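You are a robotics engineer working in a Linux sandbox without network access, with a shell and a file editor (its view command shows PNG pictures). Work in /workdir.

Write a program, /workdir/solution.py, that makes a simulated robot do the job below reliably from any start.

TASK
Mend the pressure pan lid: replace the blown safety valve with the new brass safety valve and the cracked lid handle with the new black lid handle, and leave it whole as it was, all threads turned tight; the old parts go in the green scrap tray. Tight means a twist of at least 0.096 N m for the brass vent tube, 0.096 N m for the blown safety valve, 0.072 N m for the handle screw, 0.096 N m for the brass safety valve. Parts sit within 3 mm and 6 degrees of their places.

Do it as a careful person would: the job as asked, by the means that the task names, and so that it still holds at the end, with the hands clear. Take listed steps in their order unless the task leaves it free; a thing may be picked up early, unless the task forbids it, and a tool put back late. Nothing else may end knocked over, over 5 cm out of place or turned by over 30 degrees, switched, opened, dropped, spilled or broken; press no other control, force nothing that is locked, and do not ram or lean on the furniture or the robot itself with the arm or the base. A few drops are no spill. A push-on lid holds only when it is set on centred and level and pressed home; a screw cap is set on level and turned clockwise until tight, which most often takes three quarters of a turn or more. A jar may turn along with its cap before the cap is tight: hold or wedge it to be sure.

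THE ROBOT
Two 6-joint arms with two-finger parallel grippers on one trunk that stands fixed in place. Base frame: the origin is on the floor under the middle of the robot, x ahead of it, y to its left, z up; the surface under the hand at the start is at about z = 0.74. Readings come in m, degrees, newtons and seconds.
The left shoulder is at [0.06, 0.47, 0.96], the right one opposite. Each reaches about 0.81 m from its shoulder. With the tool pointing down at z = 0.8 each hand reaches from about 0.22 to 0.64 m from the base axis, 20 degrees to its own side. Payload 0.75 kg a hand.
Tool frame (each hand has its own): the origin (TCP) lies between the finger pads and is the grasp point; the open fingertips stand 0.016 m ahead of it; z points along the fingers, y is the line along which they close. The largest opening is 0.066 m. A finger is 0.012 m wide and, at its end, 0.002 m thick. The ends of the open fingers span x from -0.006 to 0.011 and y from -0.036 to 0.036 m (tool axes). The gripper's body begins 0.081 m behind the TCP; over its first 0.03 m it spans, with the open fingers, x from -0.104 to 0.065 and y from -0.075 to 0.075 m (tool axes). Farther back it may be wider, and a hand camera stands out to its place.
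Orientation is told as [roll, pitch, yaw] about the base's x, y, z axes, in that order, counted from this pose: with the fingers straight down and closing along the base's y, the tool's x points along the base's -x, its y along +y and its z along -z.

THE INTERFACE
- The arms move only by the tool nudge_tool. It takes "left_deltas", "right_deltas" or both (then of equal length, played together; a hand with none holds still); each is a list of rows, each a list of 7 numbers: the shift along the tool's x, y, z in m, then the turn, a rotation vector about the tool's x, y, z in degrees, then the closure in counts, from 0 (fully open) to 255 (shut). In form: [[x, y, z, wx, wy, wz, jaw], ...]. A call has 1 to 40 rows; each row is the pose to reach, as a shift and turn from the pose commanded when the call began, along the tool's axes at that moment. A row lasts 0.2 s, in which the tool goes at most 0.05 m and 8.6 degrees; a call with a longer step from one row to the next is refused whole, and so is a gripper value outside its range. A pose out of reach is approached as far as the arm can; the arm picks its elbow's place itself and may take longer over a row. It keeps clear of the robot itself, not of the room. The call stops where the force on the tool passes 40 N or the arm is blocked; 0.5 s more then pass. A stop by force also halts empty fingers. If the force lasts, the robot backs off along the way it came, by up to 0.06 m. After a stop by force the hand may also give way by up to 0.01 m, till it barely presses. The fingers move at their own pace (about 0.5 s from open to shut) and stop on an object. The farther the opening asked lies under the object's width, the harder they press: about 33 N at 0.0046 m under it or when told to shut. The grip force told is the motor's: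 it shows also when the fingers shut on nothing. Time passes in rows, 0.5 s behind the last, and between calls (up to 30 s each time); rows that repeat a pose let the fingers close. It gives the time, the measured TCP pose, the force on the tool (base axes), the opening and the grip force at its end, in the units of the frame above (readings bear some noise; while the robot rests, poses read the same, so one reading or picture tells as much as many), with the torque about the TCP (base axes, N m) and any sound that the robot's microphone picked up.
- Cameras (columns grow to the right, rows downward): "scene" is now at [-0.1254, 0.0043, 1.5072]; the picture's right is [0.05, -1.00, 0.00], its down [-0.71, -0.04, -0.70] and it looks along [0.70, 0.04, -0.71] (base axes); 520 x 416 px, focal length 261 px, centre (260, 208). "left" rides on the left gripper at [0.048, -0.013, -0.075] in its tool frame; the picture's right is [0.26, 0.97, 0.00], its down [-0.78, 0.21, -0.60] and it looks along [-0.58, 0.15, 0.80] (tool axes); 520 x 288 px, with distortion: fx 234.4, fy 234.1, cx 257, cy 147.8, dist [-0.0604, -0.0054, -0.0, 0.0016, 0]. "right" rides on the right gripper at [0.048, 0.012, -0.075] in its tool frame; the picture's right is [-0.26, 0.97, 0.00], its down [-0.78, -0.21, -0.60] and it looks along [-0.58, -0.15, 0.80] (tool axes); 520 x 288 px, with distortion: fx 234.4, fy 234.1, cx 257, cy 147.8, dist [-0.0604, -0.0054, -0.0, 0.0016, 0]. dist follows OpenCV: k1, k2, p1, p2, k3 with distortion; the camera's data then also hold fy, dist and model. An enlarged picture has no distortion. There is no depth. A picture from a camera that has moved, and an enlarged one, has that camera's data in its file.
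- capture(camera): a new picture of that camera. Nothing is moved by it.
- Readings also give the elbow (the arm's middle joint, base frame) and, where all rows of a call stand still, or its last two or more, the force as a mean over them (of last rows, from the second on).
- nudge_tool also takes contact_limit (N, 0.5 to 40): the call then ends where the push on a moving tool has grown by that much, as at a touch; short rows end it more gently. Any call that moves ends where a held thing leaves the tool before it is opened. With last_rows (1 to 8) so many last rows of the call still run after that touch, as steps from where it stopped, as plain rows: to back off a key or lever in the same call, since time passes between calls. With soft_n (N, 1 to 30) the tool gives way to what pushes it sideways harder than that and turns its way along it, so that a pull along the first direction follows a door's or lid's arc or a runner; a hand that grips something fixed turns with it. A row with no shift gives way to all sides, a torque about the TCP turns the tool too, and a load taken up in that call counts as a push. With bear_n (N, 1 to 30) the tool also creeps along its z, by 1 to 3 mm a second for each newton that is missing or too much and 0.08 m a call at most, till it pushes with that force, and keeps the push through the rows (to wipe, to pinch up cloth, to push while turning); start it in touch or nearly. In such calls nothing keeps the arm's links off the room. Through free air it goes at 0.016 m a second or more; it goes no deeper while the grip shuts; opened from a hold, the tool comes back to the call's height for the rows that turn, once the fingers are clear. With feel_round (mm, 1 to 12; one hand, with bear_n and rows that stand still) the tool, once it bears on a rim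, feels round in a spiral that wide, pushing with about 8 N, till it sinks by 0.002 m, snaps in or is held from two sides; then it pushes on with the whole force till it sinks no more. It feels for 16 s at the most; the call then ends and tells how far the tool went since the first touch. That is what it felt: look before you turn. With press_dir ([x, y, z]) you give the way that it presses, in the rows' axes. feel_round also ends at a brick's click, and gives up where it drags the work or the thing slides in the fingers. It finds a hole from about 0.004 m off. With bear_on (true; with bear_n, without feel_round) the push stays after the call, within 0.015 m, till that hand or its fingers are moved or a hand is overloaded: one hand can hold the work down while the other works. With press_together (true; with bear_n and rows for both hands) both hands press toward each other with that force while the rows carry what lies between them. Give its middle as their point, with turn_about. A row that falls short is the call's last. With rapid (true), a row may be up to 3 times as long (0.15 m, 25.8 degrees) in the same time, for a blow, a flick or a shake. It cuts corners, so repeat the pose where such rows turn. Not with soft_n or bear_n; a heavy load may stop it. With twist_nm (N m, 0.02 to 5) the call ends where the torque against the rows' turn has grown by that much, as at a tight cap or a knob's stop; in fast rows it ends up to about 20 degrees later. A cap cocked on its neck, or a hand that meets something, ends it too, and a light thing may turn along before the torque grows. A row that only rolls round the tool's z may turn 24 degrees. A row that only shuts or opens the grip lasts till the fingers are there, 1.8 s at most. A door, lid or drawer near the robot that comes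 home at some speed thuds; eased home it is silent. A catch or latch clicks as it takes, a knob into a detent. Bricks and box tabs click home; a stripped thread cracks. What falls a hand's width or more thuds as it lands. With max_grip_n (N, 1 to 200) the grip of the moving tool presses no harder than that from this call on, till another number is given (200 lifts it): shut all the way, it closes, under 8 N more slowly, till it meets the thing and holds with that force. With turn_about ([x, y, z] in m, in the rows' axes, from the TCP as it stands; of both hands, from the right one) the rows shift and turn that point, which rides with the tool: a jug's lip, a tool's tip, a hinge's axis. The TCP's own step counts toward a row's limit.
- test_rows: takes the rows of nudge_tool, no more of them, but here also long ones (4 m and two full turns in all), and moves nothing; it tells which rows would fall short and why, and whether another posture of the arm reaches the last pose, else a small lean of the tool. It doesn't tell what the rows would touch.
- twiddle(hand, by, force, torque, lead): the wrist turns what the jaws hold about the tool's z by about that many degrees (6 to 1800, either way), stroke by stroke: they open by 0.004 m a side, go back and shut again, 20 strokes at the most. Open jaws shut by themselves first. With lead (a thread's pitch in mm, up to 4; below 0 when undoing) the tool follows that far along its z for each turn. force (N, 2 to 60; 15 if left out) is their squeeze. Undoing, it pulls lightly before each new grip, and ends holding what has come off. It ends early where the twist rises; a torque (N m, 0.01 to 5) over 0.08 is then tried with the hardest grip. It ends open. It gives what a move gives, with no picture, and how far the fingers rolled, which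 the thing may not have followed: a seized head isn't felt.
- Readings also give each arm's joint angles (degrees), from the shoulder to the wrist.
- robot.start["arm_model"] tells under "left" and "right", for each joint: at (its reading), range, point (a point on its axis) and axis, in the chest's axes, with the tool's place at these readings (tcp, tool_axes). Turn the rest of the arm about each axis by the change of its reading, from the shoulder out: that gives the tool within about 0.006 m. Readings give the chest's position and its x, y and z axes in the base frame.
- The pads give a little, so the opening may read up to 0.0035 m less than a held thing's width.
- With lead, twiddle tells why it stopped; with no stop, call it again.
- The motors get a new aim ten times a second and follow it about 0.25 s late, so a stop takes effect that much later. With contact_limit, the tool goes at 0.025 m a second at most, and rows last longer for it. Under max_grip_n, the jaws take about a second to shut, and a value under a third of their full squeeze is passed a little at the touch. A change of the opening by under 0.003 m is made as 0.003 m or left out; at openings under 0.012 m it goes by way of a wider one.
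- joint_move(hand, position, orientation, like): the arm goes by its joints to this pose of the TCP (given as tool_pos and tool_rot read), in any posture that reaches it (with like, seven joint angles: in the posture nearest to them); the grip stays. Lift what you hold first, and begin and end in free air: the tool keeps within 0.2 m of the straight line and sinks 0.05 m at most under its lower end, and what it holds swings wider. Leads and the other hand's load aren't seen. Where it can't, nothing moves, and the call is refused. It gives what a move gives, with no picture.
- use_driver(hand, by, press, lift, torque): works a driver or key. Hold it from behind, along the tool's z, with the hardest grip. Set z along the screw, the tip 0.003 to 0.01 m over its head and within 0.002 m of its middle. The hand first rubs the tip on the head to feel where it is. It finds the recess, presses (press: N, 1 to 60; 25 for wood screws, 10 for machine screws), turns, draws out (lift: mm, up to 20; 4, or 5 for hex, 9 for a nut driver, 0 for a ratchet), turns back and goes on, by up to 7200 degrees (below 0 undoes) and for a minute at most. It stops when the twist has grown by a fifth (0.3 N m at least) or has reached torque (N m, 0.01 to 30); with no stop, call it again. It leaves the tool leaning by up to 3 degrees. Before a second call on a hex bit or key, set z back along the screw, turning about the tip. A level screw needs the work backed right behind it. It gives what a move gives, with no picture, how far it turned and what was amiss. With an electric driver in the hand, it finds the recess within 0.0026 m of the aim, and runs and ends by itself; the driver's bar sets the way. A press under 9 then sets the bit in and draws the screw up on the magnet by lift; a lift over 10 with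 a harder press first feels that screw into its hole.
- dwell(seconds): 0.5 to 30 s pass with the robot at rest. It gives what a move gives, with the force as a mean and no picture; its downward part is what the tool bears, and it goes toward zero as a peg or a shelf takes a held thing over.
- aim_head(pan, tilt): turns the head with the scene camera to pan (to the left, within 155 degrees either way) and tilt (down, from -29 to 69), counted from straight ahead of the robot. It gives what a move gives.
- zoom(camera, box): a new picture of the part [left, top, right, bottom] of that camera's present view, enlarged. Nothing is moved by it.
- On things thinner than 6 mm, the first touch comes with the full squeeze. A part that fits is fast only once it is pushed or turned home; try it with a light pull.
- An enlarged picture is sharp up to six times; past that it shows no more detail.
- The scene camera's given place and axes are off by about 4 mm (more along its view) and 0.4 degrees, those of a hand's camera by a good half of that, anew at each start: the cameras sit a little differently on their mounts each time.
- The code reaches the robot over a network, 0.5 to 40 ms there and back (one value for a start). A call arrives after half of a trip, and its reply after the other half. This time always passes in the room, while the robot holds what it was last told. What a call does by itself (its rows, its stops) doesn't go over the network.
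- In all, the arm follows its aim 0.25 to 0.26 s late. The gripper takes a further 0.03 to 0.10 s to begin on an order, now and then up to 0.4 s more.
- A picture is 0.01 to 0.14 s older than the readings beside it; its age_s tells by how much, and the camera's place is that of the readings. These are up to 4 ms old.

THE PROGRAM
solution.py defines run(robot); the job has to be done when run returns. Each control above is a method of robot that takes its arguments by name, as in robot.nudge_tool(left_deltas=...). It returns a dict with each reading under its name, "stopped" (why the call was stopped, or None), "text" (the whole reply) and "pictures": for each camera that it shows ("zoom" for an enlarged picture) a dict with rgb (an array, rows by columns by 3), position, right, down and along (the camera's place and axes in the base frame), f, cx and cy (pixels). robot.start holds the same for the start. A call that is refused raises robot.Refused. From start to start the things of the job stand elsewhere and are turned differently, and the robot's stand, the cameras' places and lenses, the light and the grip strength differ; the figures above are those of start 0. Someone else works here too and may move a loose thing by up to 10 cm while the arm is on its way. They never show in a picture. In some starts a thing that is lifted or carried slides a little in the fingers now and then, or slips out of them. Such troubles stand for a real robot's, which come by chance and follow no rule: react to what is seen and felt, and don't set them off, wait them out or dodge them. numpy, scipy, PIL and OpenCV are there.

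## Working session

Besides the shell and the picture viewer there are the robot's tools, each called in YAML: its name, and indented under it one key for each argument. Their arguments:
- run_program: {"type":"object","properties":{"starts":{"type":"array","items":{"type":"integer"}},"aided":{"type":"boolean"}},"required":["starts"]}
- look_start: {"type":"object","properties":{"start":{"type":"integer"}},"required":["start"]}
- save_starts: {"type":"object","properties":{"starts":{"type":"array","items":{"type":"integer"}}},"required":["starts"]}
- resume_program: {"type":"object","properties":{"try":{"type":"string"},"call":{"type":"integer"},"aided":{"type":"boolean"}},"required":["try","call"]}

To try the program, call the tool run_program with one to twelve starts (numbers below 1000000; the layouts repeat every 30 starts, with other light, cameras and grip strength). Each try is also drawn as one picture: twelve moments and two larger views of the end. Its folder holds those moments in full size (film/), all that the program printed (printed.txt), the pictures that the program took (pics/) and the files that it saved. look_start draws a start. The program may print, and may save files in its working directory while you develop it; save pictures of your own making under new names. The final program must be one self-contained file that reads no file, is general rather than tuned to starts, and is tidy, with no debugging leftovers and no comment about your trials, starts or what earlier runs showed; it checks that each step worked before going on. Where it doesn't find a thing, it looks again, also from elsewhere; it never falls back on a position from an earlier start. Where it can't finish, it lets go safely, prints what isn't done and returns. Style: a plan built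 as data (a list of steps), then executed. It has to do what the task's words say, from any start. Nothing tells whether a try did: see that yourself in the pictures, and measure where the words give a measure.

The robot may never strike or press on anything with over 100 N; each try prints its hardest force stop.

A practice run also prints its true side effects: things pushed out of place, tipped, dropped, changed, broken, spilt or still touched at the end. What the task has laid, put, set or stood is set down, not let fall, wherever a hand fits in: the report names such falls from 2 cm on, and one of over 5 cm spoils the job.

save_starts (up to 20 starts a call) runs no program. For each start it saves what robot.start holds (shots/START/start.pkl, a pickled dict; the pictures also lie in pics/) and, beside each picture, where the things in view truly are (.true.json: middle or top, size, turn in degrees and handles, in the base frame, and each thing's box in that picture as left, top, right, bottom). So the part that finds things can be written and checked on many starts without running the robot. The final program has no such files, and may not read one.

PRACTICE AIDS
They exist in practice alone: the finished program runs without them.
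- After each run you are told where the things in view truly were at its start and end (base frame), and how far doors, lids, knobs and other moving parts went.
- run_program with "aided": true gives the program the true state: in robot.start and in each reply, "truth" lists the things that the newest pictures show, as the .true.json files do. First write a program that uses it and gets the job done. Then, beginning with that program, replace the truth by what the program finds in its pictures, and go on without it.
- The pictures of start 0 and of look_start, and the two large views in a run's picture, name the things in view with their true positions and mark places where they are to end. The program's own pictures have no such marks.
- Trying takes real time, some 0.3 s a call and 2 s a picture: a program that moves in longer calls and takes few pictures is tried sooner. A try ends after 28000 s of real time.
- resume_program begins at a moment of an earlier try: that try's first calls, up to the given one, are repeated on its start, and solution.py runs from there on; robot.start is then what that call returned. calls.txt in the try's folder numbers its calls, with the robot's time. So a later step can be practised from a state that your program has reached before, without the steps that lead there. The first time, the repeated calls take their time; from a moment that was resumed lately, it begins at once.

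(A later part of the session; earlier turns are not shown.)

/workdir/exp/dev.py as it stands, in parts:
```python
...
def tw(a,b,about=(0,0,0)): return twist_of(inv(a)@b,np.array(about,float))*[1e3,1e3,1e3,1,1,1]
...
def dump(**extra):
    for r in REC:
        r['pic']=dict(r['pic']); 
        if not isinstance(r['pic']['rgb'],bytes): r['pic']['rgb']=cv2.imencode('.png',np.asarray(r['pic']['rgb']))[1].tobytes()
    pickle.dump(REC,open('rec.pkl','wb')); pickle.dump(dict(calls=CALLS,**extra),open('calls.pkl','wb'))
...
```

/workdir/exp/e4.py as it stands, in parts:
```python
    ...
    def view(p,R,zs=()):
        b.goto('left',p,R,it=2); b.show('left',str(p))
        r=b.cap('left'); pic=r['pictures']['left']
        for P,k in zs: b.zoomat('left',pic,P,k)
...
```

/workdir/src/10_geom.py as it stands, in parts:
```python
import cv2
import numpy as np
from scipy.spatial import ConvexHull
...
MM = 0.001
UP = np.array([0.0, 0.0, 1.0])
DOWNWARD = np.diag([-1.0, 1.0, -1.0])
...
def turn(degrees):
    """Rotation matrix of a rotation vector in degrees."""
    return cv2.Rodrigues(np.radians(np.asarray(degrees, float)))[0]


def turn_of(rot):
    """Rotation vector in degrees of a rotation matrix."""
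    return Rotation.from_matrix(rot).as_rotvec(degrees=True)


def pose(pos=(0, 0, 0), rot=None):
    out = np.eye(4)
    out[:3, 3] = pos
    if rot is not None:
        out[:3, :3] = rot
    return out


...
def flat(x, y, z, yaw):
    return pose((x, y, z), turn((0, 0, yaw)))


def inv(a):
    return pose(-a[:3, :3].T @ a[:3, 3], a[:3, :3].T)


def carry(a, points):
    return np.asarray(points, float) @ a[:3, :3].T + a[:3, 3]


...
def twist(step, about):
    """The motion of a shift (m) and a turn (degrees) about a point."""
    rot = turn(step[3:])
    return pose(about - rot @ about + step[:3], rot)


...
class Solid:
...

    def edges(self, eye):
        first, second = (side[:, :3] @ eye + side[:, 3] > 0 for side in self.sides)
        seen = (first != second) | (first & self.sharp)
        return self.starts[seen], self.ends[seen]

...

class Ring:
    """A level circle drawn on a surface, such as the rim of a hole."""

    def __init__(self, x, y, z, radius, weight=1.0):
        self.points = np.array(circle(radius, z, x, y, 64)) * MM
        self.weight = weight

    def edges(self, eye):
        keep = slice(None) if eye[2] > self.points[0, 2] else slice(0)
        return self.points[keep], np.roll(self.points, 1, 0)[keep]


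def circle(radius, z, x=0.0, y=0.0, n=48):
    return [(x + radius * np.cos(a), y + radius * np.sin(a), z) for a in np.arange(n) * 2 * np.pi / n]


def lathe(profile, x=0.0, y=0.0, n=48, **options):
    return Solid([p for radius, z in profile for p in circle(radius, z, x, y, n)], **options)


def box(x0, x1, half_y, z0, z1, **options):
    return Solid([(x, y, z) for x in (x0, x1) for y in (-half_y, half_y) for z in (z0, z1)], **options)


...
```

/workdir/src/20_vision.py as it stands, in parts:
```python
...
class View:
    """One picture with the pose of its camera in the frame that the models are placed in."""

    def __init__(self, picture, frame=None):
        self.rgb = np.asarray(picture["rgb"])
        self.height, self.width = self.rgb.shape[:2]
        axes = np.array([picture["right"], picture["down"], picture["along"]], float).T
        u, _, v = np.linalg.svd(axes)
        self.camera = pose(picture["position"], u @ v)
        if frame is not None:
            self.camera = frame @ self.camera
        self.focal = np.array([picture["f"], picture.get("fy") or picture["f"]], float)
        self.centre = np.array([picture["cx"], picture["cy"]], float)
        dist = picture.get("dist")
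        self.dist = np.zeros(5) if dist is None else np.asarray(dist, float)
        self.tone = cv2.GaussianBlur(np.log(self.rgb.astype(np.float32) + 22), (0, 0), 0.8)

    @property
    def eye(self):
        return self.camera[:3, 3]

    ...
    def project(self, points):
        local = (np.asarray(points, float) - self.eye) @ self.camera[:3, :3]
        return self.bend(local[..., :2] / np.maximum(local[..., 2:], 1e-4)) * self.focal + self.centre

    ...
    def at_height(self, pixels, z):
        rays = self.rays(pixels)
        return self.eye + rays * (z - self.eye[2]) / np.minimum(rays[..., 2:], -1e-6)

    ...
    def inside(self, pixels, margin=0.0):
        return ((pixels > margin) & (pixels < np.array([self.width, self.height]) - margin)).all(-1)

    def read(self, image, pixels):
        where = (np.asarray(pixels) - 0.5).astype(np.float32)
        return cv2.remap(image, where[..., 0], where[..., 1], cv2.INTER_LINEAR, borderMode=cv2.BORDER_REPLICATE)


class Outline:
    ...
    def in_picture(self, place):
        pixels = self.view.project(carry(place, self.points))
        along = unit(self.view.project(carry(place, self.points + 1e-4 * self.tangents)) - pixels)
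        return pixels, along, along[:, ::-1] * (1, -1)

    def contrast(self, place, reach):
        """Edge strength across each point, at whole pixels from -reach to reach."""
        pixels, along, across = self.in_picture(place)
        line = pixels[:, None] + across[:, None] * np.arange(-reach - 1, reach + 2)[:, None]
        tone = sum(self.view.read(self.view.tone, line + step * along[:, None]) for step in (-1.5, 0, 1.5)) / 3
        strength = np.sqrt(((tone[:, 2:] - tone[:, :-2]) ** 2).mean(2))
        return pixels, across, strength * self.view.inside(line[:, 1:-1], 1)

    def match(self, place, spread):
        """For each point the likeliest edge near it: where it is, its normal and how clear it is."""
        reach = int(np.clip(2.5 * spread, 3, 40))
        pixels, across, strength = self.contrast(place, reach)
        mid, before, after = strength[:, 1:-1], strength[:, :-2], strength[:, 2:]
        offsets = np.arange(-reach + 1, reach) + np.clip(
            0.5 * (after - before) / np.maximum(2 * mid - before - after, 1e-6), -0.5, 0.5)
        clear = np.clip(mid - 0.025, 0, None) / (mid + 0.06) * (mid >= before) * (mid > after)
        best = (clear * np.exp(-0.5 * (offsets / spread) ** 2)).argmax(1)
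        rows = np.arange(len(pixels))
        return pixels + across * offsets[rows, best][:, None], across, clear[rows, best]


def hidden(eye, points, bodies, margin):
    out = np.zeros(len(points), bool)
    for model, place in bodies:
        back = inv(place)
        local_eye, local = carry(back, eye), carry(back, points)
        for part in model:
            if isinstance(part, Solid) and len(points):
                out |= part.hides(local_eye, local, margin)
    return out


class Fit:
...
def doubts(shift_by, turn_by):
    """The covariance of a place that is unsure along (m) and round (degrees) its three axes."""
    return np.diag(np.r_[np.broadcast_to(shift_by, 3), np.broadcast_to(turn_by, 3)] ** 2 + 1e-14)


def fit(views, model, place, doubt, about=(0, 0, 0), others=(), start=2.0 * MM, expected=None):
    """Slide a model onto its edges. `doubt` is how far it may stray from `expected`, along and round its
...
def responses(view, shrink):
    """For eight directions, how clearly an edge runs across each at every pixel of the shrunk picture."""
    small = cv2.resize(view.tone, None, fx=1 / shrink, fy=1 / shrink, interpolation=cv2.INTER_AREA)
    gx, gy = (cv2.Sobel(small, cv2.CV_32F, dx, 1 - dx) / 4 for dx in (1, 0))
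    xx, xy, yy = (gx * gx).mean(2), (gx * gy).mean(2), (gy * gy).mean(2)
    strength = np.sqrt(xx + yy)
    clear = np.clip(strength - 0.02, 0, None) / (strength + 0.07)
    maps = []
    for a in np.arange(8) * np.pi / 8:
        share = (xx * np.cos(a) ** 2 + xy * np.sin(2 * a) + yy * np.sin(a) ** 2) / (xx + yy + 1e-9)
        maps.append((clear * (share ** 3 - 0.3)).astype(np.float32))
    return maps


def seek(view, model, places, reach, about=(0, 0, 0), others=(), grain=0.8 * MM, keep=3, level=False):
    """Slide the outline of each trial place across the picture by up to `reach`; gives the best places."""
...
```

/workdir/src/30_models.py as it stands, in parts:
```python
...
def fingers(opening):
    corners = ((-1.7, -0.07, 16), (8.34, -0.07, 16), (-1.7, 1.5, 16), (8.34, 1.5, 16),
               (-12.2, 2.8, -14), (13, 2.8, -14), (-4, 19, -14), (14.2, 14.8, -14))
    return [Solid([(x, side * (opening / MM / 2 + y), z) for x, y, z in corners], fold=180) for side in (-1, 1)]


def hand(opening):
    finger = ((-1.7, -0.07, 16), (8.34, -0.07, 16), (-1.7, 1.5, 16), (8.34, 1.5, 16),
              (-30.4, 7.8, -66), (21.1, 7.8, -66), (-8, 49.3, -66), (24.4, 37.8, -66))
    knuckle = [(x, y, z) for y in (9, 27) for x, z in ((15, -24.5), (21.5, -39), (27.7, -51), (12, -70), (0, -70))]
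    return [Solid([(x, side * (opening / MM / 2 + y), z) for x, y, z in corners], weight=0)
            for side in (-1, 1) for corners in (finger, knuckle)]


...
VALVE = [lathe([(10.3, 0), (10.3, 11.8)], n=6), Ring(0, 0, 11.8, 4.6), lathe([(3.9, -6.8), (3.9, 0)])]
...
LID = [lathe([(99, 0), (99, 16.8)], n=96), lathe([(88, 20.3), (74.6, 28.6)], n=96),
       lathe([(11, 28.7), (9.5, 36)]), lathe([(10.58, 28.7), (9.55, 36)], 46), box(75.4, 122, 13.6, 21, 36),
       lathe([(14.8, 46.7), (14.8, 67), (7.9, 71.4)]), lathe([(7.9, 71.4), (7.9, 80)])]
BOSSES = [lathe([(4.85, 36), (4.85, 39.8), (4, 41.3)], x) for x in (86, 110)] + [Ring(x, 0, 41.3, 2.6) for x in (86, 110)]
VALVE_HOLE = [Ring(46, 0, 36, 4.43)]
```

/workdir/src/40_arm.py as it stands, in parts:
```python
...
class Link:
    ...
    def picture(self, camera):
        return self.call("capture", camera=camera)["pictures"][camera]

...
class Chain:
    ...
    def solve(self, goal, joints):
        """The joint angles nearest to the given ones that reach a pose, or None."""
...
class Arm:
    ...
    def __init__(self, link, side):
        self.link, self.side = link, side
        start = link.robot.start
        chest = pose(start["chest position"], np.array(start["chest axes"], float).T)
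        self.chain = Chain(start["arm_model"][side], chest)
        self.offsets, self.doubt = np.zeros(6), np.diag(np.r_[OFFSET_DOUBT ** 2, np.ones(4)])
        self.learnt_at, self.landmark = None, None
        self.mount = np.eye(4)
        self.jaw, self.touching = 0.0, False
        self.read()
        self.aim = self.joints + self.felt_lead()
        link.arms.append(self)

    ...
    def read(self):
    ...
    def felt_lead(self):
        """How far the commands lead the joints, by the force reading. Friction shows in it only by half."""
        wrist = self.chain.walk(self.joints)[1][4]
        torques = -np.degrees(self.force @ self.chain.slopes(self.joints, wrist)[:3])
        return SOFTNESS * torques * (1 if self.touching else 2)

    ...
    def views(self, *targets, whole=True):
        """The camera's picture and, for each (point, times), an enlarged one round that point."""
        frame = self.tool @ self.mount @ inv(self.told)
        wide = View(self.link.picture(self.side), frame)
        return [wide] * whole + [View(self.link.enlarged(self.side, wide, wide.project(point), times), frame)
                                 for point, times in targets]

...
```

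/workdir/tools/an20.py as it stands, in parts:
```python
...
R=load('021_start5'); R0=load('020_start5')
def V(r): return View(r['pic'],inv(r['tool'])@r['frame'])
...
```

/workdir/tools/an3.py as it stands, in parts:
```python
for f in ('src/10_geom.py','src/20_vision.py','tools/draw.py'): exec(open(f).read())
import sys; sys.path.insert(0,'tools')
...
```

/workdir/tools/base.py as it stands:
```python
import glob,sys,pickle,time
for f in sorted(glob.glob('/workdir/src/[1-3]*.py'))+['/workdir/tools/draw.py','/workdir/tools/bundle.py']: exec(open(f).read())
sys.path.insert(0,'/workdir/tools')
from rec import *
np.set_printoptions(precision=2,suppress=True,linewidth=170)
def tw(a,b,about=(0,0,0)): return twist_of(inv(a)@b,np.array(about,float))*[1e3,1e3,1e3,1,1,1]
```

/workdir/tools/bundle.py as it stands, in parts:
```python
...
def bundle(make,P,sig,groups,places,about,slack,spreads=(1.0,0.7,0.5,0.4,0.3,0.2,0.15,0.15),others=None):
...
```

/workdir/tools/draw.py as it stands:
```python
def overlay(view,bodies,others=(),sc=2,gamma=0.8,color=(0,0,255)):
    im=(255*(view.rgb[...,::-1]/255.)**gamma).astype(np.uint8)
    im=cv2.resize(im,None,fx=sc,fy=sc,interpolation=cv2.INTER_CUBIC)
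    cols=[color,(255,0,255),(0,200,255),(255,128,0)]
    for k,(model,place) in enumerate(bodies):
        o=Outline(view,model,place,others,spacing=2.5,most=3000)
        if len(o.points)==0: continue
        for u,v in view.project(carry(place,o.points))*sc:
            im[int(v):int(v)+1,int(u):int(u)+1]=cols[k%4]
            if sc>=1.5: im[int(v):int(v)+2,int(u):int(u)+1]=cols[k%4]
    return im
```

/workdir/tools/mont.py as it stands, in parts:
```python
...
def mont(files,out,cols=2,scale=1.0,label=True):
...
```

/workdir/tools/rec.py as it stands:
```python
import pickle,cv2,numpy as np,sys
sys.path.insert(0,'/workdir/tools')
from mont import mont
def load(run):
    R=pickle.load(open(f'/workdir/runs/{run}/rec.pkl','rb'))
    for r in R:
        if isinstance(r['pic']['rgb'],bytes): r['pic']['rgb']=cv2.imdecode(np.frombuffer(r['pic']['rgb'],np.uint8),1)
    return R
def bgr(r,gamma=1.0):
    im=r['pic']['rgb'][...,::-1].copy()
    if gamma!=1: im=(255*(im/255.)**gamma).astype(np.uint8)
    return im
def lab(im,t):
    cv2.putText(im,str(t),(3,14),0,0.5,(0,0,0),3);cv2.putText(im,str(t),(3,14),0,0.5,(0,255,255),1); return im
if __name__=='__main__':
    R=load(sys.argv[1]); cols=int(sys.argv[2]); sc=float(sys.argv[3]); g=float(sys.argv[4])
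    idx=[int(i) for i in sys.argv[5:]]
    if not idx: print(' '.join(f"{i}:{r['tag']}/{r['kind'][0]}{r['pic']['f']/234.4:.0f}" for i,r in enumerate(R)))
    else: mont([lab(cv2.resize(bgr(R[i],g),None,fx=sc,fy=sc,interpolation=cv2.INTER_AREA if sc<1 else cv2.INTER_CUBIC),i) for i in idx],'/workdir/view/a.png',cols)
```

```bash
cd /workdir; cat >> tools/an20.py <<'E'
ims=[]; c0=V(R[0]).camera
for r in (R[0],R0[19],R0[22],R[4],R[6],R0[18]):
    v=V(r); print(tw(c0,v.camera),v.centre,r['read']['left_opening'],r['pic'].get('age_s'))
    G=pose((-0.00626,-0.0002,0.0163),turn((0,0,-34.05))@DOWNWARD)
    sc=1 if v.focal[0]>400 else 3
    im=overlay(v,[(VV,G),(fingers(0.0183),np.eye(4))],sc=sc,gamma=0.5); u,w=(v.project(G[:3,3])*sc).astype(int)
    im=np.pad(im,((150,150),(150,150),(0,0)))[w+20:w+280,u+20:u+280]; ims.append(cv2.resize(im,None,fx=1.6,fy=1.6))
mont(ims,'/workdir/view/a.png',3)
E
python3 tools/an20.py | tail -6
```

```text
[ 0.  0.  0. -0.  0. -0.] [257.  147.8] 0.0183 0.042
[-1.32  0.24  0.55 -0.03  0.05  0.03] [252.2 229.6] 0.0183 0.031
[ 0.14  0.08  0.45 -0.    0.04 -0.07] [257.  147.8] 0.0183 0.045
[-0.96  0.35  0.6  -0.   -0.05  0.03] [257.  147.8] 0.0183 0.022
[-1.06  0.61  0.58  0.06  0.01  0.03] [257.  147.8] 0.0183 0.036
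[-1.3   0.32  0.6  -0.03  0.05  0.03] [257.  147.8] 0.0183 0.021
```

View /workdir/view/a.png

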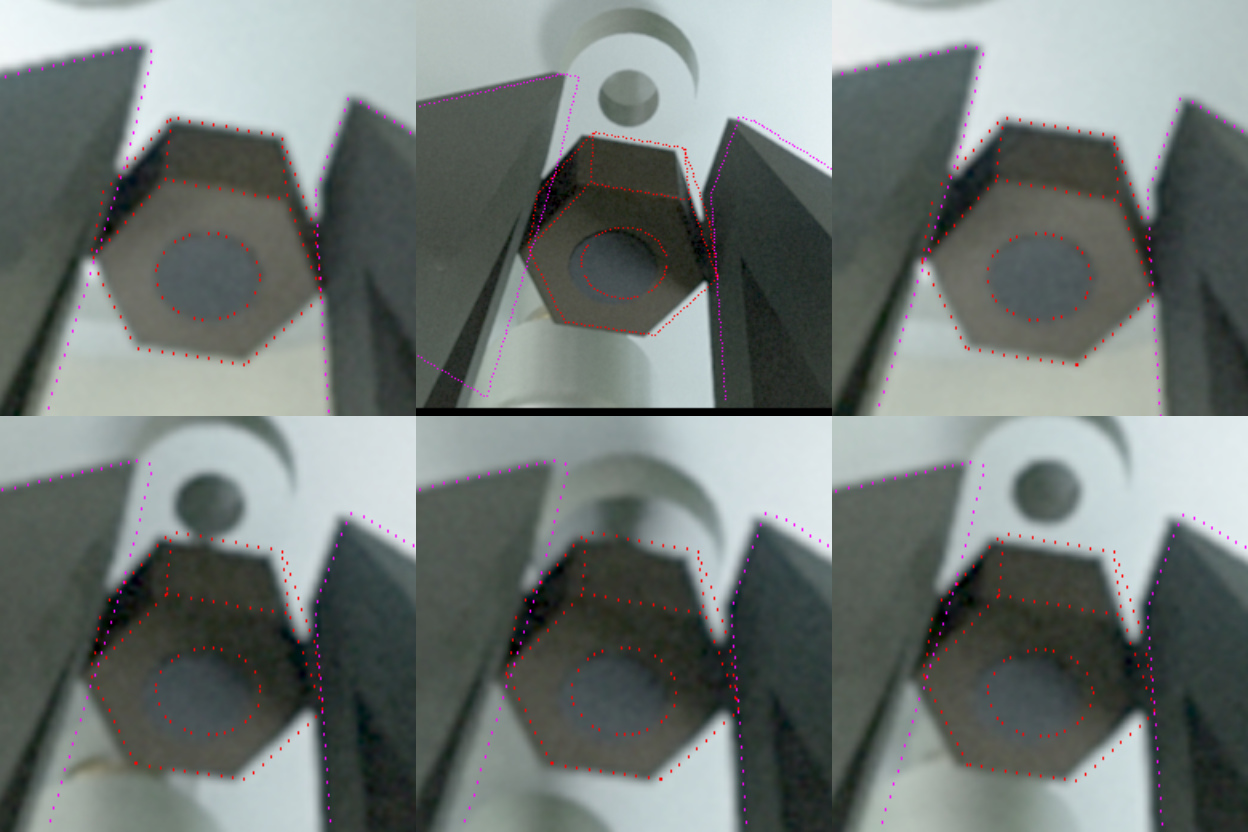

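```bash
cd /workdir; cat > tools/an21.py <<'E'
exec(open('/workdir/tools/base.py').read())
def told(r,side): return pose(r[side+'_tool_pos'],Rotation.from_euler('xyz',r[side+'_tool_rot'],degrees=True).as_matrix()@DOWNWARD)
for runs in(['019_start5','020_start5','021_start5','018_start5'],['014_start0','016_start0'],['014_start1'],['015_start13']):
    A=[];B=[];C=[]
    for run in runs:
        for r in load(run):
            if r['cam']=='left':
                T=told(r['read'],'left'); c=inv(T)@View(r['pic']).camera; A.append(np.c_[np.eye(3),T[:3,:3].T]); B.append(c[:3,3]); C.append(c)
    A=np.vstack(A);B=np.concatenate(B); x=np.linalg.solve(A.T@A+1e-3*np.diag([0,0,0,1,1,1]),A.T@B)
    print(runs[0],len(C),x*1e3,'resid',(A@x-B).std()*1e3,'raw',B.reshape(-1,3).std(0)*1e3,'rot sd',np.std([turn_of(C[0][:3,:3].T@c[:3,:3]) for c in C],0))
E
python3 tools/an21.py
```

```text
019_start5 97 [ 47.65 -12.59 -75.12  -0.76   0.54   0.56] resid 0.1471667445035494 raw [0.33 0.48 0.16] rot sd [0.03 0.04 0.03]
014_start0 59 [ 47.6  -12.46 -75.69  -0.54  -1.03   0.14] resid 0.13801842030301884 raw [0.18 0.45 0.22] rot sd [0.04 0.08 0.06]
014_start1 59 [ 48.11 -12.52 -75.71  -0.48   0.19  -0.27] resid 0.15597984383396873 raw [0.24 0.17 0.15] rot sd [0.03 0.04 0.05]
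015_start13 73 [ 47.89 -12.7  -74.37   1.02   0.08   1.2 ] resid 0.13927142656793529 raw [0.39 0.25 0.16] rot sd [0.03 0.04 0.03]
```

```bash
cd /workdir; python3 - <<'E'
s=open('src/20_vision.py').read()
s=s.replace('''        self.tone = cv2.GaussianBlur(np.log(self.rgb.astype(np.float32) + 22), (0, 0), 0.8)
''','''        self.smooth = cv2.GaussianBlur(self.rgb.astype(np.float32), (0, 0), 0.8)
''')
a=s.index('    def contrast('); b=s.index('def hidden(')
s=s[:a]+'''    def match(self, place, spread):
        """For each point the likeliest edge near it: where it is, its normal and how clear it is."""
        reach = int(np.clip(2.5 * spread, 3, 40)) + 2
        pixels, along, across = self.in_picture(place)
        line = pixels[:, None] + across[:, None] * np.arange(-reach - 1, reach + 2)[:, None]
        colour = sum(self.view.read(self.view.smooth, line + step * along[:, None]) for step in (-1.5, 0, 1.5)) / 3
        strength, steep = (np.sqrt(((x[:, 2:] - x[:, :-2]) ** 2).mean(2)) for x in (tone_of(colour), colour))
        strength *= self.view.inside(line[:, 1:-1], 1)
        mid, before, after = strength[:, 3:-3], strength[:, 2:-4], strength[:, 4:-2]
        clear = np.clip(mid - 0.025, 0, None) / (mid + 0.06) * (mid >= before) * (mid > after)
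        best = (clear * np.exp(-0.5 * (np.arange(3 - reach, reach - 2) / spread) ** 2)).argmax(1)
        rows, top = np.arange(len(pixels)), best + 3
        for _ in range(2):
            top = top - 1 + np.stack([steep[rows, top + k] for k in (-1, 0, 1)]).argmax(0)
        before, mid, after = (steep[rows, top + k] for k in (-1, 0, 1))
        offsets = top - reach + np.clip(0.5 * (after - before) / np.maximum(2 * mid - before - after, 1e-6), -0.5, 0.5)
        return pixels + across * offsets[:, None], across, clear[rows, best]


def tone_of(colour):
    return np.log(colour + 22)


'''+s[b:]
s=s.replace("reach = int(np.clip(2.5 * spread, 3, 40)) + 2","reach = int(np.clip(2.5 * spread, 3, 40)) + 2")
s=s.replace("cv2.resize(view.tone, None","cv2.resize(tone_of(view.smooth), None")
s=s.replace('''    def __init__(self, picture, frame=None):''','''    def __init__(self, picture, camera=None):''')
s=s.replace('''        self.camera = pose(picture["position"], u @ v)
        if frame is not None:
            self.camera = frame @ self.camera
''','''        self.camera = pose(picture["position"], u @ v) if camera is None else camera
''')
s=s.replace('''    def read(self, image, pixels):''','''    def from_above(self, middle, half, grain):
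        """The same picture as a camera here that looks straight down shows it, round a point."""
        focal, size = (self.eye[2] - middle[2]) / grain, int(2 * half / grain)
        centre = size / 2 + (middle - self.eye)[[1, 0]] / grain
        data = dict(position=self.eye, right=(0, -1, 0), down=(-1, 0, 0), along=-UP, f=focal, cx=centre[0], cy=centre[1])
        grid = np.stack(np.meshgrid(np.arange(size), np.arange(size)), -1) + 0.5
        points = View(dict(data, rgb=self.rgb)).at_height(grid, middle[2])
        return View(dict(data, rgb=self.read(self.rgb, self.project(points))))

    def read(self, image, pixels):''')
open('src/20_vision.py','w').write(s)

s=open('src/10_geom.py').read()
a=s.index('class Ring:'); b=s.index('def circle(')
s=s[:a]+'''class Ring:
    """A circle drawn on a surface that faces up, such as the rim of a hole."""

    def __init__(self, x, y, z, radius, weight=1.0):
        self.points = np.array(circle(radius, z, x, y, 64)) * MM
        self.normal, self.weight = UP, weight

    def moved(self, by):
        other = copy(self)
        other.points, other.normal = carry(by, self.points), by[:3, :3] @ self.normal
        return other

    def edges(self, eye):
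        keep = slice(None) if (eye - self.points[0]) @ self.normal > 0 else slice(0)
        return self.points[keep], np.roll(self.points, 1, 0)[keep]


'''+s[b:]
s=s.replace('''    def edges(self, eye):
        first, second''','''    def moved(self, by):
        other, back = copy(self), inv(by)
        for name in ("points", "starts", "ends", "middle"):
            setattr(other, name, carry(by, getattr(self, name)))
        other.sides, other.planes = [side @ back for side in self.sides], self.planes @ back
        return other

    def edges(self, eye):
        first, second''')
s=s.replace("import cv2\n","from copy import copy\n\nimport cv2\n")
open('src/10_geom.py','w').write(s)

s=open('src/40_arm.py').read()
s=s.replace("        self.mount = np.eye(4)\n","")
s=s.replace("        self.aim = self.joints + self.felt_lead()\n        link.arms","        self.mount = inv(self.told) @ View(start[\"pictures\"][side]).camera\n        self.aim = self.joints + self.felt_lead()\n        link.arms")
s=s.replace("frame = self.tool @ self.mount @ inv(self.told)","camera = self.tool @ self.mount").replace("self.side), frame)","self.side), camera)").replace("times), frame)","times), camera)")
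open('src/40_arm.py','w').write(s)
E
cat > tools/an22.py <<'E'
exec(open('/workdir/tools/base.py').read())
def told(r,side): return pose(r[side+'_tool_pos'],Rotation.from_euler('xyz',r[side+'_tool_rot'],degrees=True).as_matrix()@DOWNWARD)
about=np.array([0.003,0,0.016])
for run in('014_start0','014_start1','014_start5','015_start13'):
    R=load(run)[:3]; st=pickle.load(open('/workdir/shots/%s/start.pkl'%run.split('start')[1],'rb')); m=inv(told(st,'left'))@View(st['pictures']['left']).camera
    R=[r for r in load(run)[:5] if r['kind']=='zoom']; G=[]
    for r in R: v=View(r['pic'],m); v.model=fingers(r['read']['left_opening']); G.append(v)
    t=[fit(G,None,p,doubts(3*MM,.25),(0.048,0,-0.075),expected=np.eye(4),start=3*MM) for _,p in seek(G[0],G[0].model,[np.eye(4)],7*MM,about,grain=0.3*MM)]
    b=max(t,key=lambda f:f.score); M=inv(b.place)@m; print(run,round(b.score,2),M[:3,3]*1e3,turn_of(inv(b.place)[:3,:3]),np.sqrt(np.diag(b.doubt))*[1e3,1e3,1e3,1,1,1])
    if run=='014_start5': M5=M
pickle.dump(M5,open('/workdir/tools/m5.pkl','wb'))
R=load('021_start5'); R0=load('020_start5')
VV=[lathe([(10.39, 0), (10.39, 11.8)], n=6), Ring(0, 0, 11.8, 4.6), lathe([(3.9, -6.8), (3.9, 0)])]
for r in (R[0],R0[19],R0[22],R[4],R[6]):
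    v=View(r['pic'],M5); G=pose((-0.0065,0,0.0160),turn((0,0,-34.6))@DOWNWARD)
    f=fit([v],VV,G,doubts(.003,[1,1,8]),others=[(hand(0.0183),np.eye(4),0.5*MM)]); print(round(f.score,2),f.place[:3,3]*1e3,turn_of(f.place[:3,:3]@DOWNWARD))
G=f.place
for I in((1,2),(3,4),(6,),(7,),(8,),(9,),(10,),(11,)):
    T=R[I[0]]['tool']; vs=[View(R[i]['pic'],T@M5) for i in I];  L=flat(0.396,0.130,0.74,69)@twist(np.array([-.00473,-.0004,0,0,0,-1.9]),np.array([.046,0,.036]))
    f=fit(vs,LID+BOSSES+VALVE_HOLE,L,doubts(.003,[.3,.3,2]),(.046,0,.036),others=[(hand(0.0183),T,1*MM),(VALVE,T@G,1.5*MM)]); print('lid',round(f.score,2),tw(L,f.place,(.046,0,.036)),'foot',carry(inv(f.place)@T@G,(0,0,-.0068))*1e3)
E
python3 tools/an22.py
```

```text
014_start0 0.87 [ 46.91 -11.17 -75.66] [-0.04 -0.    0.02] [0.6  0.5  1.35 0.24 0.24 0.23]
014_start1 0.81 [ 50.19 -11.78 -78.23] [ 0.02  0.01 -0.04] [0.63 0.5  1.37 0.24 0.24 0.24]
014_start5 0.79 [ 46.88 -12.33 -77.62] [ 0.01 -0.02 -0.  ] [0.58 0.5  1.3  0.24 0.25 0.23]
015_start13 0.88 [ 45.63  -9.76 -76.61] [-0.02 -0.01 -0.03] [0.56 0.49 1.28 0.24 0.24 0.23]
0.94 [-7.07  0.21 17.06] [ -0.1    0.1  -33.88]
0.67 [-6.47  0.13 16.28] [  0.03  -0.47 -33.94]
0.94 [-7.07  0.22 17.08] [ -0.1    0.1  -33.83]
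0.71 [-7.12  0.22 17.05] [ -0.01   0.06 -34.8 ]
0.67 [-6.83  0.17 16.88] [  0.08   0.03 -33.76]
lid 0.15 [ 0.44 -1.02  0.34 -0.03 -0.04  0.2 ] foot [ 12.07 -27.2   78.62]
lid 0.35 [ 0.22 -1.24  1.05  0.07 -0.08 -1.91] foot [47.02  1.9  72.33]
lid 0.65 [ 0.02 -1.05 -0.54 -0.15  0.04 -0.03] foot [44.85  0.91 37.4 ]
lid 0.65 [-0.13 -0.85 -0.55 -0.13  0.02 -0.09] foot [45.06  2.74 33.6 ]
lid 0.65 [-0.02 -0.98 -0.55 -0.16  0.02  0.01] foot [44.97  2.69 33.57]
lid 0.67 [-0.14 -0.63 -0.23 -0.12  0.   -0.05] foot [43.64 -0.47 33.24]
lid 0.7 [-0.19 -0.97 -0.1  -0.14 -0.01 -0.09] foot [44.35 -0.44 30.39]
lid 0.66 [-0.11 -0.76 -0.13 -0.19  0.    0.04] foot [44.39 -0.11 30.41]
```

```bash
cd /workdir; cat > tools/an23.py <<'E'
exec(open('/workdir/tools/base.py').read())
R=load('019_start5'); M5=pickle.load(open('/workdir/tools/m5.pkl','rb'))
def told(r,side): return pose(r[side+'_tool_pos'],Rotation.from_euler('xyz',r[side+'_tool_rot'],degrees=True).as_matrix()@DOWNWARD)
def make(P): return [lathe([(P['R'],0),(P['R'],P['Rz'])],n=96), lathe([(P['r2'],P['z2']),(P['r3'],P['z3'])],n=96),
  lathe([(P['s0'],28.7),(P['s1'],P['sz'])],P['vx']), box(P['b0'],P['b1'],P['bw'],21,36), lathe([(P['w'],46.7),(P['w'],P['wz']),(P['k'],71.4)]), lathe([(P['k'],71.4),(P['k'],P['kz'])]),
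  lathe([(P['hr'],P['h0']),(P['hr'],P['h1'])],P['vx'],n=6),Ring(P['vx'],0,P['rz'],P['rr'])]+[lathe([(P['bo'],36),(P['bo'],39.8),(4,41.3)],P[x]) for x in('x1','x2')]+[Ring(P[x],0,P['mz'],2.6) for x in('x1','x2')]
P=dict(R=99,Rz=16.8,r2=88,z2=20.3,r3=74.6,z3=28.6,s0=10.58,s1=9.55,sz=36,vx=46,b0=75.4,b1=122,bw=13.6,w=14.8,wz=67,k=7.9,kz=80,hr=10.3,h0=36.3,h1=48,rz=48,rr=4.6,bo=4.85,x1=86,x2=110,mz=41.3)
groups=[];places=[];oth=[]; about=(0.06,0,0.04)
for g in range(1,19,3):
    r=R[g]; T=r['frame']@told(r['read'],'left'); vs=[View(R[i]['pic'],T@M5) for i in range(g,g+3)]; o=[(hand(0.06),T,4*MM)]
    c=seek(vs[0],make(P),[r['L']@twist(np.r_[0,0,0,0,0,a],np.array(about)) for a in(-2,0,2)],0.008,about,o)
    f=max((fit(vs,make(P),p,doubts(0.003,[1,1,2]),about,o) for s,p in c),key=lambda f:f.score); print(f.score,tw(r['L'],f.place,about)); groups.append(vs);places.append(f.place);oth.append(o)
P,pl=bundle(make,P,dict(R=0.25),groups,places,about,[0.003]*3+[1,1,2],others=oth)
for a,b in zip(places,pl): print(tw(a,b,about),b[2,3])
mont([overlay(groups[k][j],[(make(P),pl[k])],oth[k],sc=1) for k,j in((0,2),(1,2),(2,2),(3,2),(4,2),(5,2),(0,0),(3,0),(4,0))],'/workdir/view/a.png',3)
E
python3 tools/an23.py
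```

```text
0.7098062072905656 [ 1.84 -0.3   2.03  0.41  0.23 -0.65]
0.7419829538892031 [ 1.6  -0.8   2.12  0.51  0.22 -0.67]
0.706569764682765 [ 1.56 -0.24  2.03  0.01  0.02 -1.02]
0.6792998915336486 [ 1.05  1.    1.87  0.07 -0.1  -0.21]
0.6195702775326616 [-0.54 -0.77  2.78  0.65 -0.78 -0.71]
0.6658432067226873 [ 1.68 -0.75  3.22  0.25  0.08 -1.02]
R=98.61(0.19), Rz=17.99(0.27), r2=88.40(0.19), z2=20.36(0.25), r3=74.75(0.21), z3=28.38(0.36), s0=10.46(0.04), s1=8.96(0.06), sz=37.08(0.42), vx=46.44(0.15), b0=75.85(0.18), b1=122.19(0.23), bw=13.53(0.03), w=14.53(0.14), wz=67.12(0.70), k=8.01(0.19), kz=80.13(0.71), hr=10.31(0.03), h0=37.26(0.19), h1=47.97(0.16), rz=49.15(0.21), rr=4.45(0.03), bo=4.81(0.02), x1=86.45(0.19), x2=110.47(0.22), mz=41.43(0.07)
[-0.63 -0.13  0.31  0.08 -0.69  0.09] 0.7417781700137329
[-0.56 -0.06  0.29  0.01 -0.43  0.03] 0.7419619158788505
[-0.52 -0.02  0.36  0.04  0.02 -0.01] 0.7425366915518229
[-0.43 -0.01 -0.18 -0.09 -0.44 -0.02] 0.7417861801049678
[-0.45 -0.08 -0.23  0.26 -0.32  0.18] 0.7414558637226302
[-0.45 -0.01 -0.19 -0.12 -0.61 -0.01] 0.7414762980236321
```

View /workdir/view/a.png

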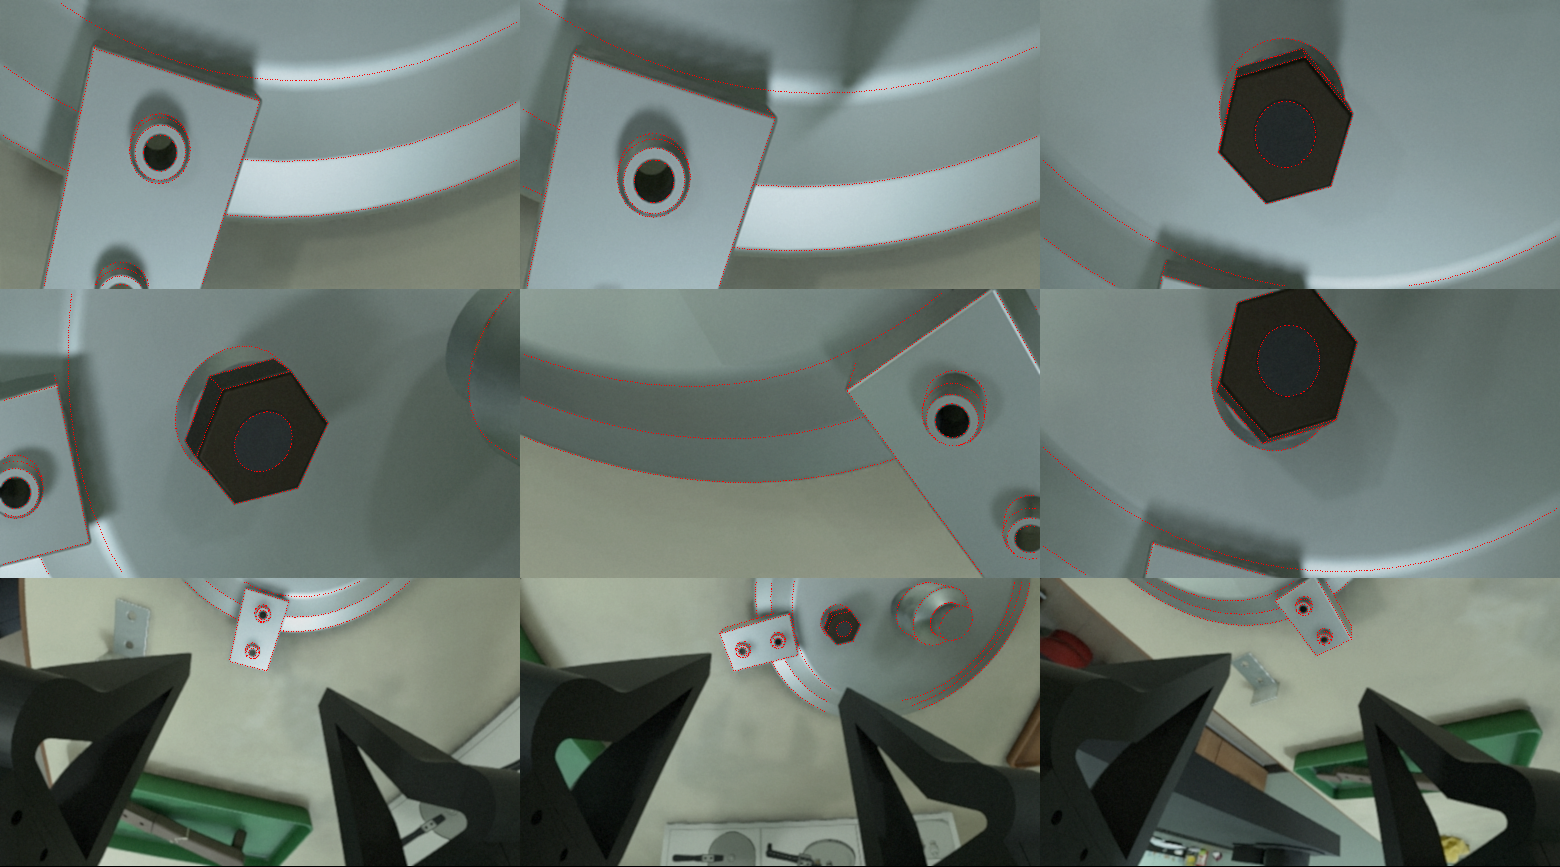

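```bash
cd /workdir; cat > tools/an24.py <<'E'
src=open('/workdir/tools/an23.py').read(); exec(src[:src.index('P,pl=bundle')])
mk0=make
def make(P,arg=None):
    m=mk0(P)
    return m if arg is None else m[:6]+[Ring(P['vx'],0,P['sz'],P['ho'])]+m[8:]
P.update(ho=4.43,hr=10.31,h0=37,rz=49,rr=4.45)
R0=load('020_start5'); R=load('021_start5')
VV=[lathe([(10.31, 0), (10.31, 10.8)], n=6), Ring(0, 0, 11.95, 4.45), lathe([(3.9, -7), (3.9, 0)])]
G=pose((-0.0065,0,0.0160),turn((0,0,-34.6))@DOWNWARD)
for r in (R[0],R0[19],R[4],R[6],R[8],R[10],R0[22]):
    f=fit([View(r['pic'],M5)],VV,G,doubts(.003,[1,1,8]),others=[(hand(0.0183),np.eye(4),0.5*MM)]); print(round(f.score,2),f.place[:3,3]*1e3,turn_of(f.place[:3,:3]@DOWNWARD))
G=f.place
L=flat(0.396,0.130,0.742,69)@twist(np.array([-.00473,-.0014,0,0,0,-1.9]),np.array([.046,0,.036]))
for RR,I in((R0,(18,19)),(R0,(22,23)),(R,(1,2)),(R,(3,4))):
    r=RR[I[0]]; T=r['frame']@told(r['read'],'left') ; T=r['tool']; vs=[View(RR[i]['pic'],T@M5) for i in I]; o=[(hand(0.0183),T,1.5*MM),(VV,T@G,2*MM)]
    for v in vs: v.arg=1
    c=seek(vs[0],make(P,1),[L@twist(np.r_[0,0,0,0,0,a],np.array(about)) for a in(-2,0,2)],0.008,about,o)
    f=max((fit(vs,make(P,1),p,doubts(0.003,[1,1,2]),about,o) for s,p in c),key=lambda f:f.score); print(f.score,tw(L,f.place,about)); groups.append(vs);places.append(f.place);oth.append(o)
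P,pl=bundle(make,P,dict(R=0.25,vx=0.1,x1=0.1,x2=0.1),groups,places,about,[0.003]*3+[1,1,2],others=oth)
for i in(6,7,8,9,10,11):
    T=R[i]['tool']; f=fit([View(R[i]['pic'],T@M5)],make(P,1),pl[-1],doubts(.003,[.3,.3,2]),(.046,0,.036),others=[(hand(0.0183),T,1*MM),(VV,T@G,1.5*MM)]); print('lid',round(f.score,2),'foot',carry(inv(f.place)@T@G,(0,0,-.007))*1e3,carry(inv(pl[-1])@T@G,(0,0,-.007))*1e3)
E
python3 tools/an24.py | tail -18
```

```text
0.82 [-6.49  0.06 15.47] [ -0.11   0.2  -34.61]
0.77 [-5.29 -0.16 13.79] [ -0.25  -0.09 -34.36]
0.75 [-6.41  0.04 15.32] [  0.01   0.12 -34.39]
0.73 [-6.1  -0.01 15.04] [  0.07   0.11 -33.92]
0.7 [-6.41  0.07 15.39] [  0.05   0.08 -33.01]
0.68 [-6.35  0.02 15.31] [  0.02   0.11 -33.99]
0.84 [-6.47  0.07 15.46] [ -0.1    0.21 -34.33]
0.6046627765633747 [-0.32 -0.35 -1.79 -0.37 -0.27  0.17]
0.5642683137375696 [ 0.16 -0.64 -2.86 -0.39 -0.06 -0.01]
0.14457418541803513 [ 0.35 -2.76 -1.85 -0.07 -0.14 -2.34]
0.3854282819601537 [ 0.29 -0.52 -0.05  1.07 -1.18 -1.21]
R=98.27(0.10), Rz=17.95(0.24), r2=88.06(0.08), z2=20.27(0.21), r3=74.80(0.08), z3=27.60(0.21), s0=10.51(0.03), s1=9.53(0.03), sz=36.39(0.13), vx=45.96(0.05), b0=75.39(0.05), b1=121.81(0.09), bw=13.54(0.02), w=14.66(0.06), wz=67.89(0.29), k=7.82(0.09), kz=82.86(0.44), hr=10.31(0.02), h0=37.10(0.18), h1=47.87(0.14), rz=49.08(0.19), rr=4.45(0.03), bo=4.79(0.01), x1=86.01(0.06), x2=110.04(0.07), mz=41.45(0.06), ho=4.40(0.03)
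lid 0.61 foot [45.37  1.3  38.92] [45.2   1.28 37.96]
lid 0.57 foot [45.49  3.14 35.21] [45.18  3.23 34.11]
lid 0.59 foot [45.45  3.06 35.25] [45.18  3.06 34.09]
lid 0.59 foot [44.1  -0.03 35.24] [43.76  0.26 34.17]
lid 0.6 foot [44.71 -0.12 31.85] [44.37 -0.12 31.43]
lid 0.55 foot [44.82  0.25 32.11] [44.48  0.41 31.42]
```

```bash
cd /workdir; sed -i 's/(R,(1,2)),(R,(3,4))/(R,(2,3)),(R,(4,5))/; s/for r in (R\[0\],R0\[19\],R\[4\],R\[6\],R\[8\],R\[10\],R0\[22\])/for r in (R[0],R0[19],R[3],R[5],R[1])/' tools/an24.py; cat >> tools/an24.py <<'E'
mont([overlay(View(r['pic'],M5),[(VV,G)],[(hand(0.0183),np.eye(4),0.5*MM)],sc=1.5,gamma=0.5) for r in(R[1],R0[19])],'/workdir/view/a.png',2)
E
python3 tools/an24.py | tail -16
```

```text
0.82 [-6.49  0.06 15.47] [ -0.11   0.2  -34.61]
0.77 [-5.29 -0.16 13.79] [ -0.25  -0.09 -34.36]
0.74 [-5.3  -0.16 13.88] [ -0.23  -0.01 -34.71]
0.71 [-5.28 -0.17 13.79] [ -0.14  -0.06 -34.36]
0.78 [-5.21 -0.17 13.6 ] [ -0.32  -0.25 -34.5 ]
0.6009228541402192 [-0.33 -0.36 -1.82 -0.4  -0.32  0.13]
0.5642683137375696 [ 0.16 -0.64 -2.86 -0.39 -0.06 -0.01]
0.6141728216480098 [-0.06 -0.33 -1.7  -0.46 -0.29  0.04]
0.6706519516139123 [ 0.05  0.05 -2.59 -0.35 -0.14  0.  ]
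R=98.24(0.10), Rz=17.94(0.22), r2=88.03(0.08), z2=20.32(0.20), r3=75.10(0.07), z3=26.63(0.18), s0=10.51(0.03), s1=9.53(0.03), sz=36.44(0.11), vx=45.96(0.05), b0=75.39(0.05), b1=121.81(0.09), bw=13.55(0.02), w=14.67(0.06), wz=67.85(0.24), k=7.82(0.10), kz=80.74(0.30), hr=10.31(0.02), h0=37.13(0.18), h1=47.91(0.14), rz=49.12(0.19), rr=4.45(0.03), bo=4.82(0.01), x1=86.00(0.06), x2=110.04(0.07), mz=41.47(0.06), ho=4.39(0.03)
lid 0.81 foot [46.38  1.21 40.78] [46.32  1.09 40.91]
lid 0.78 foot [46.54  3.08 37.05] [46.36  3.13 37.11]
lid 0.81 foot [46.48  3.02 37.01] [46.36  2.96 37.08]
lid 0.84 foot [45.19 -0.07 36.76] [44.94  0.19 37.06]
lid 0.84 foot [45.87 -0.07 33.83] [45.6  -0.13 34.33]
lid 0.82 foot [45.93  0.25 33.96] [45.7   0.39 34.34]
```

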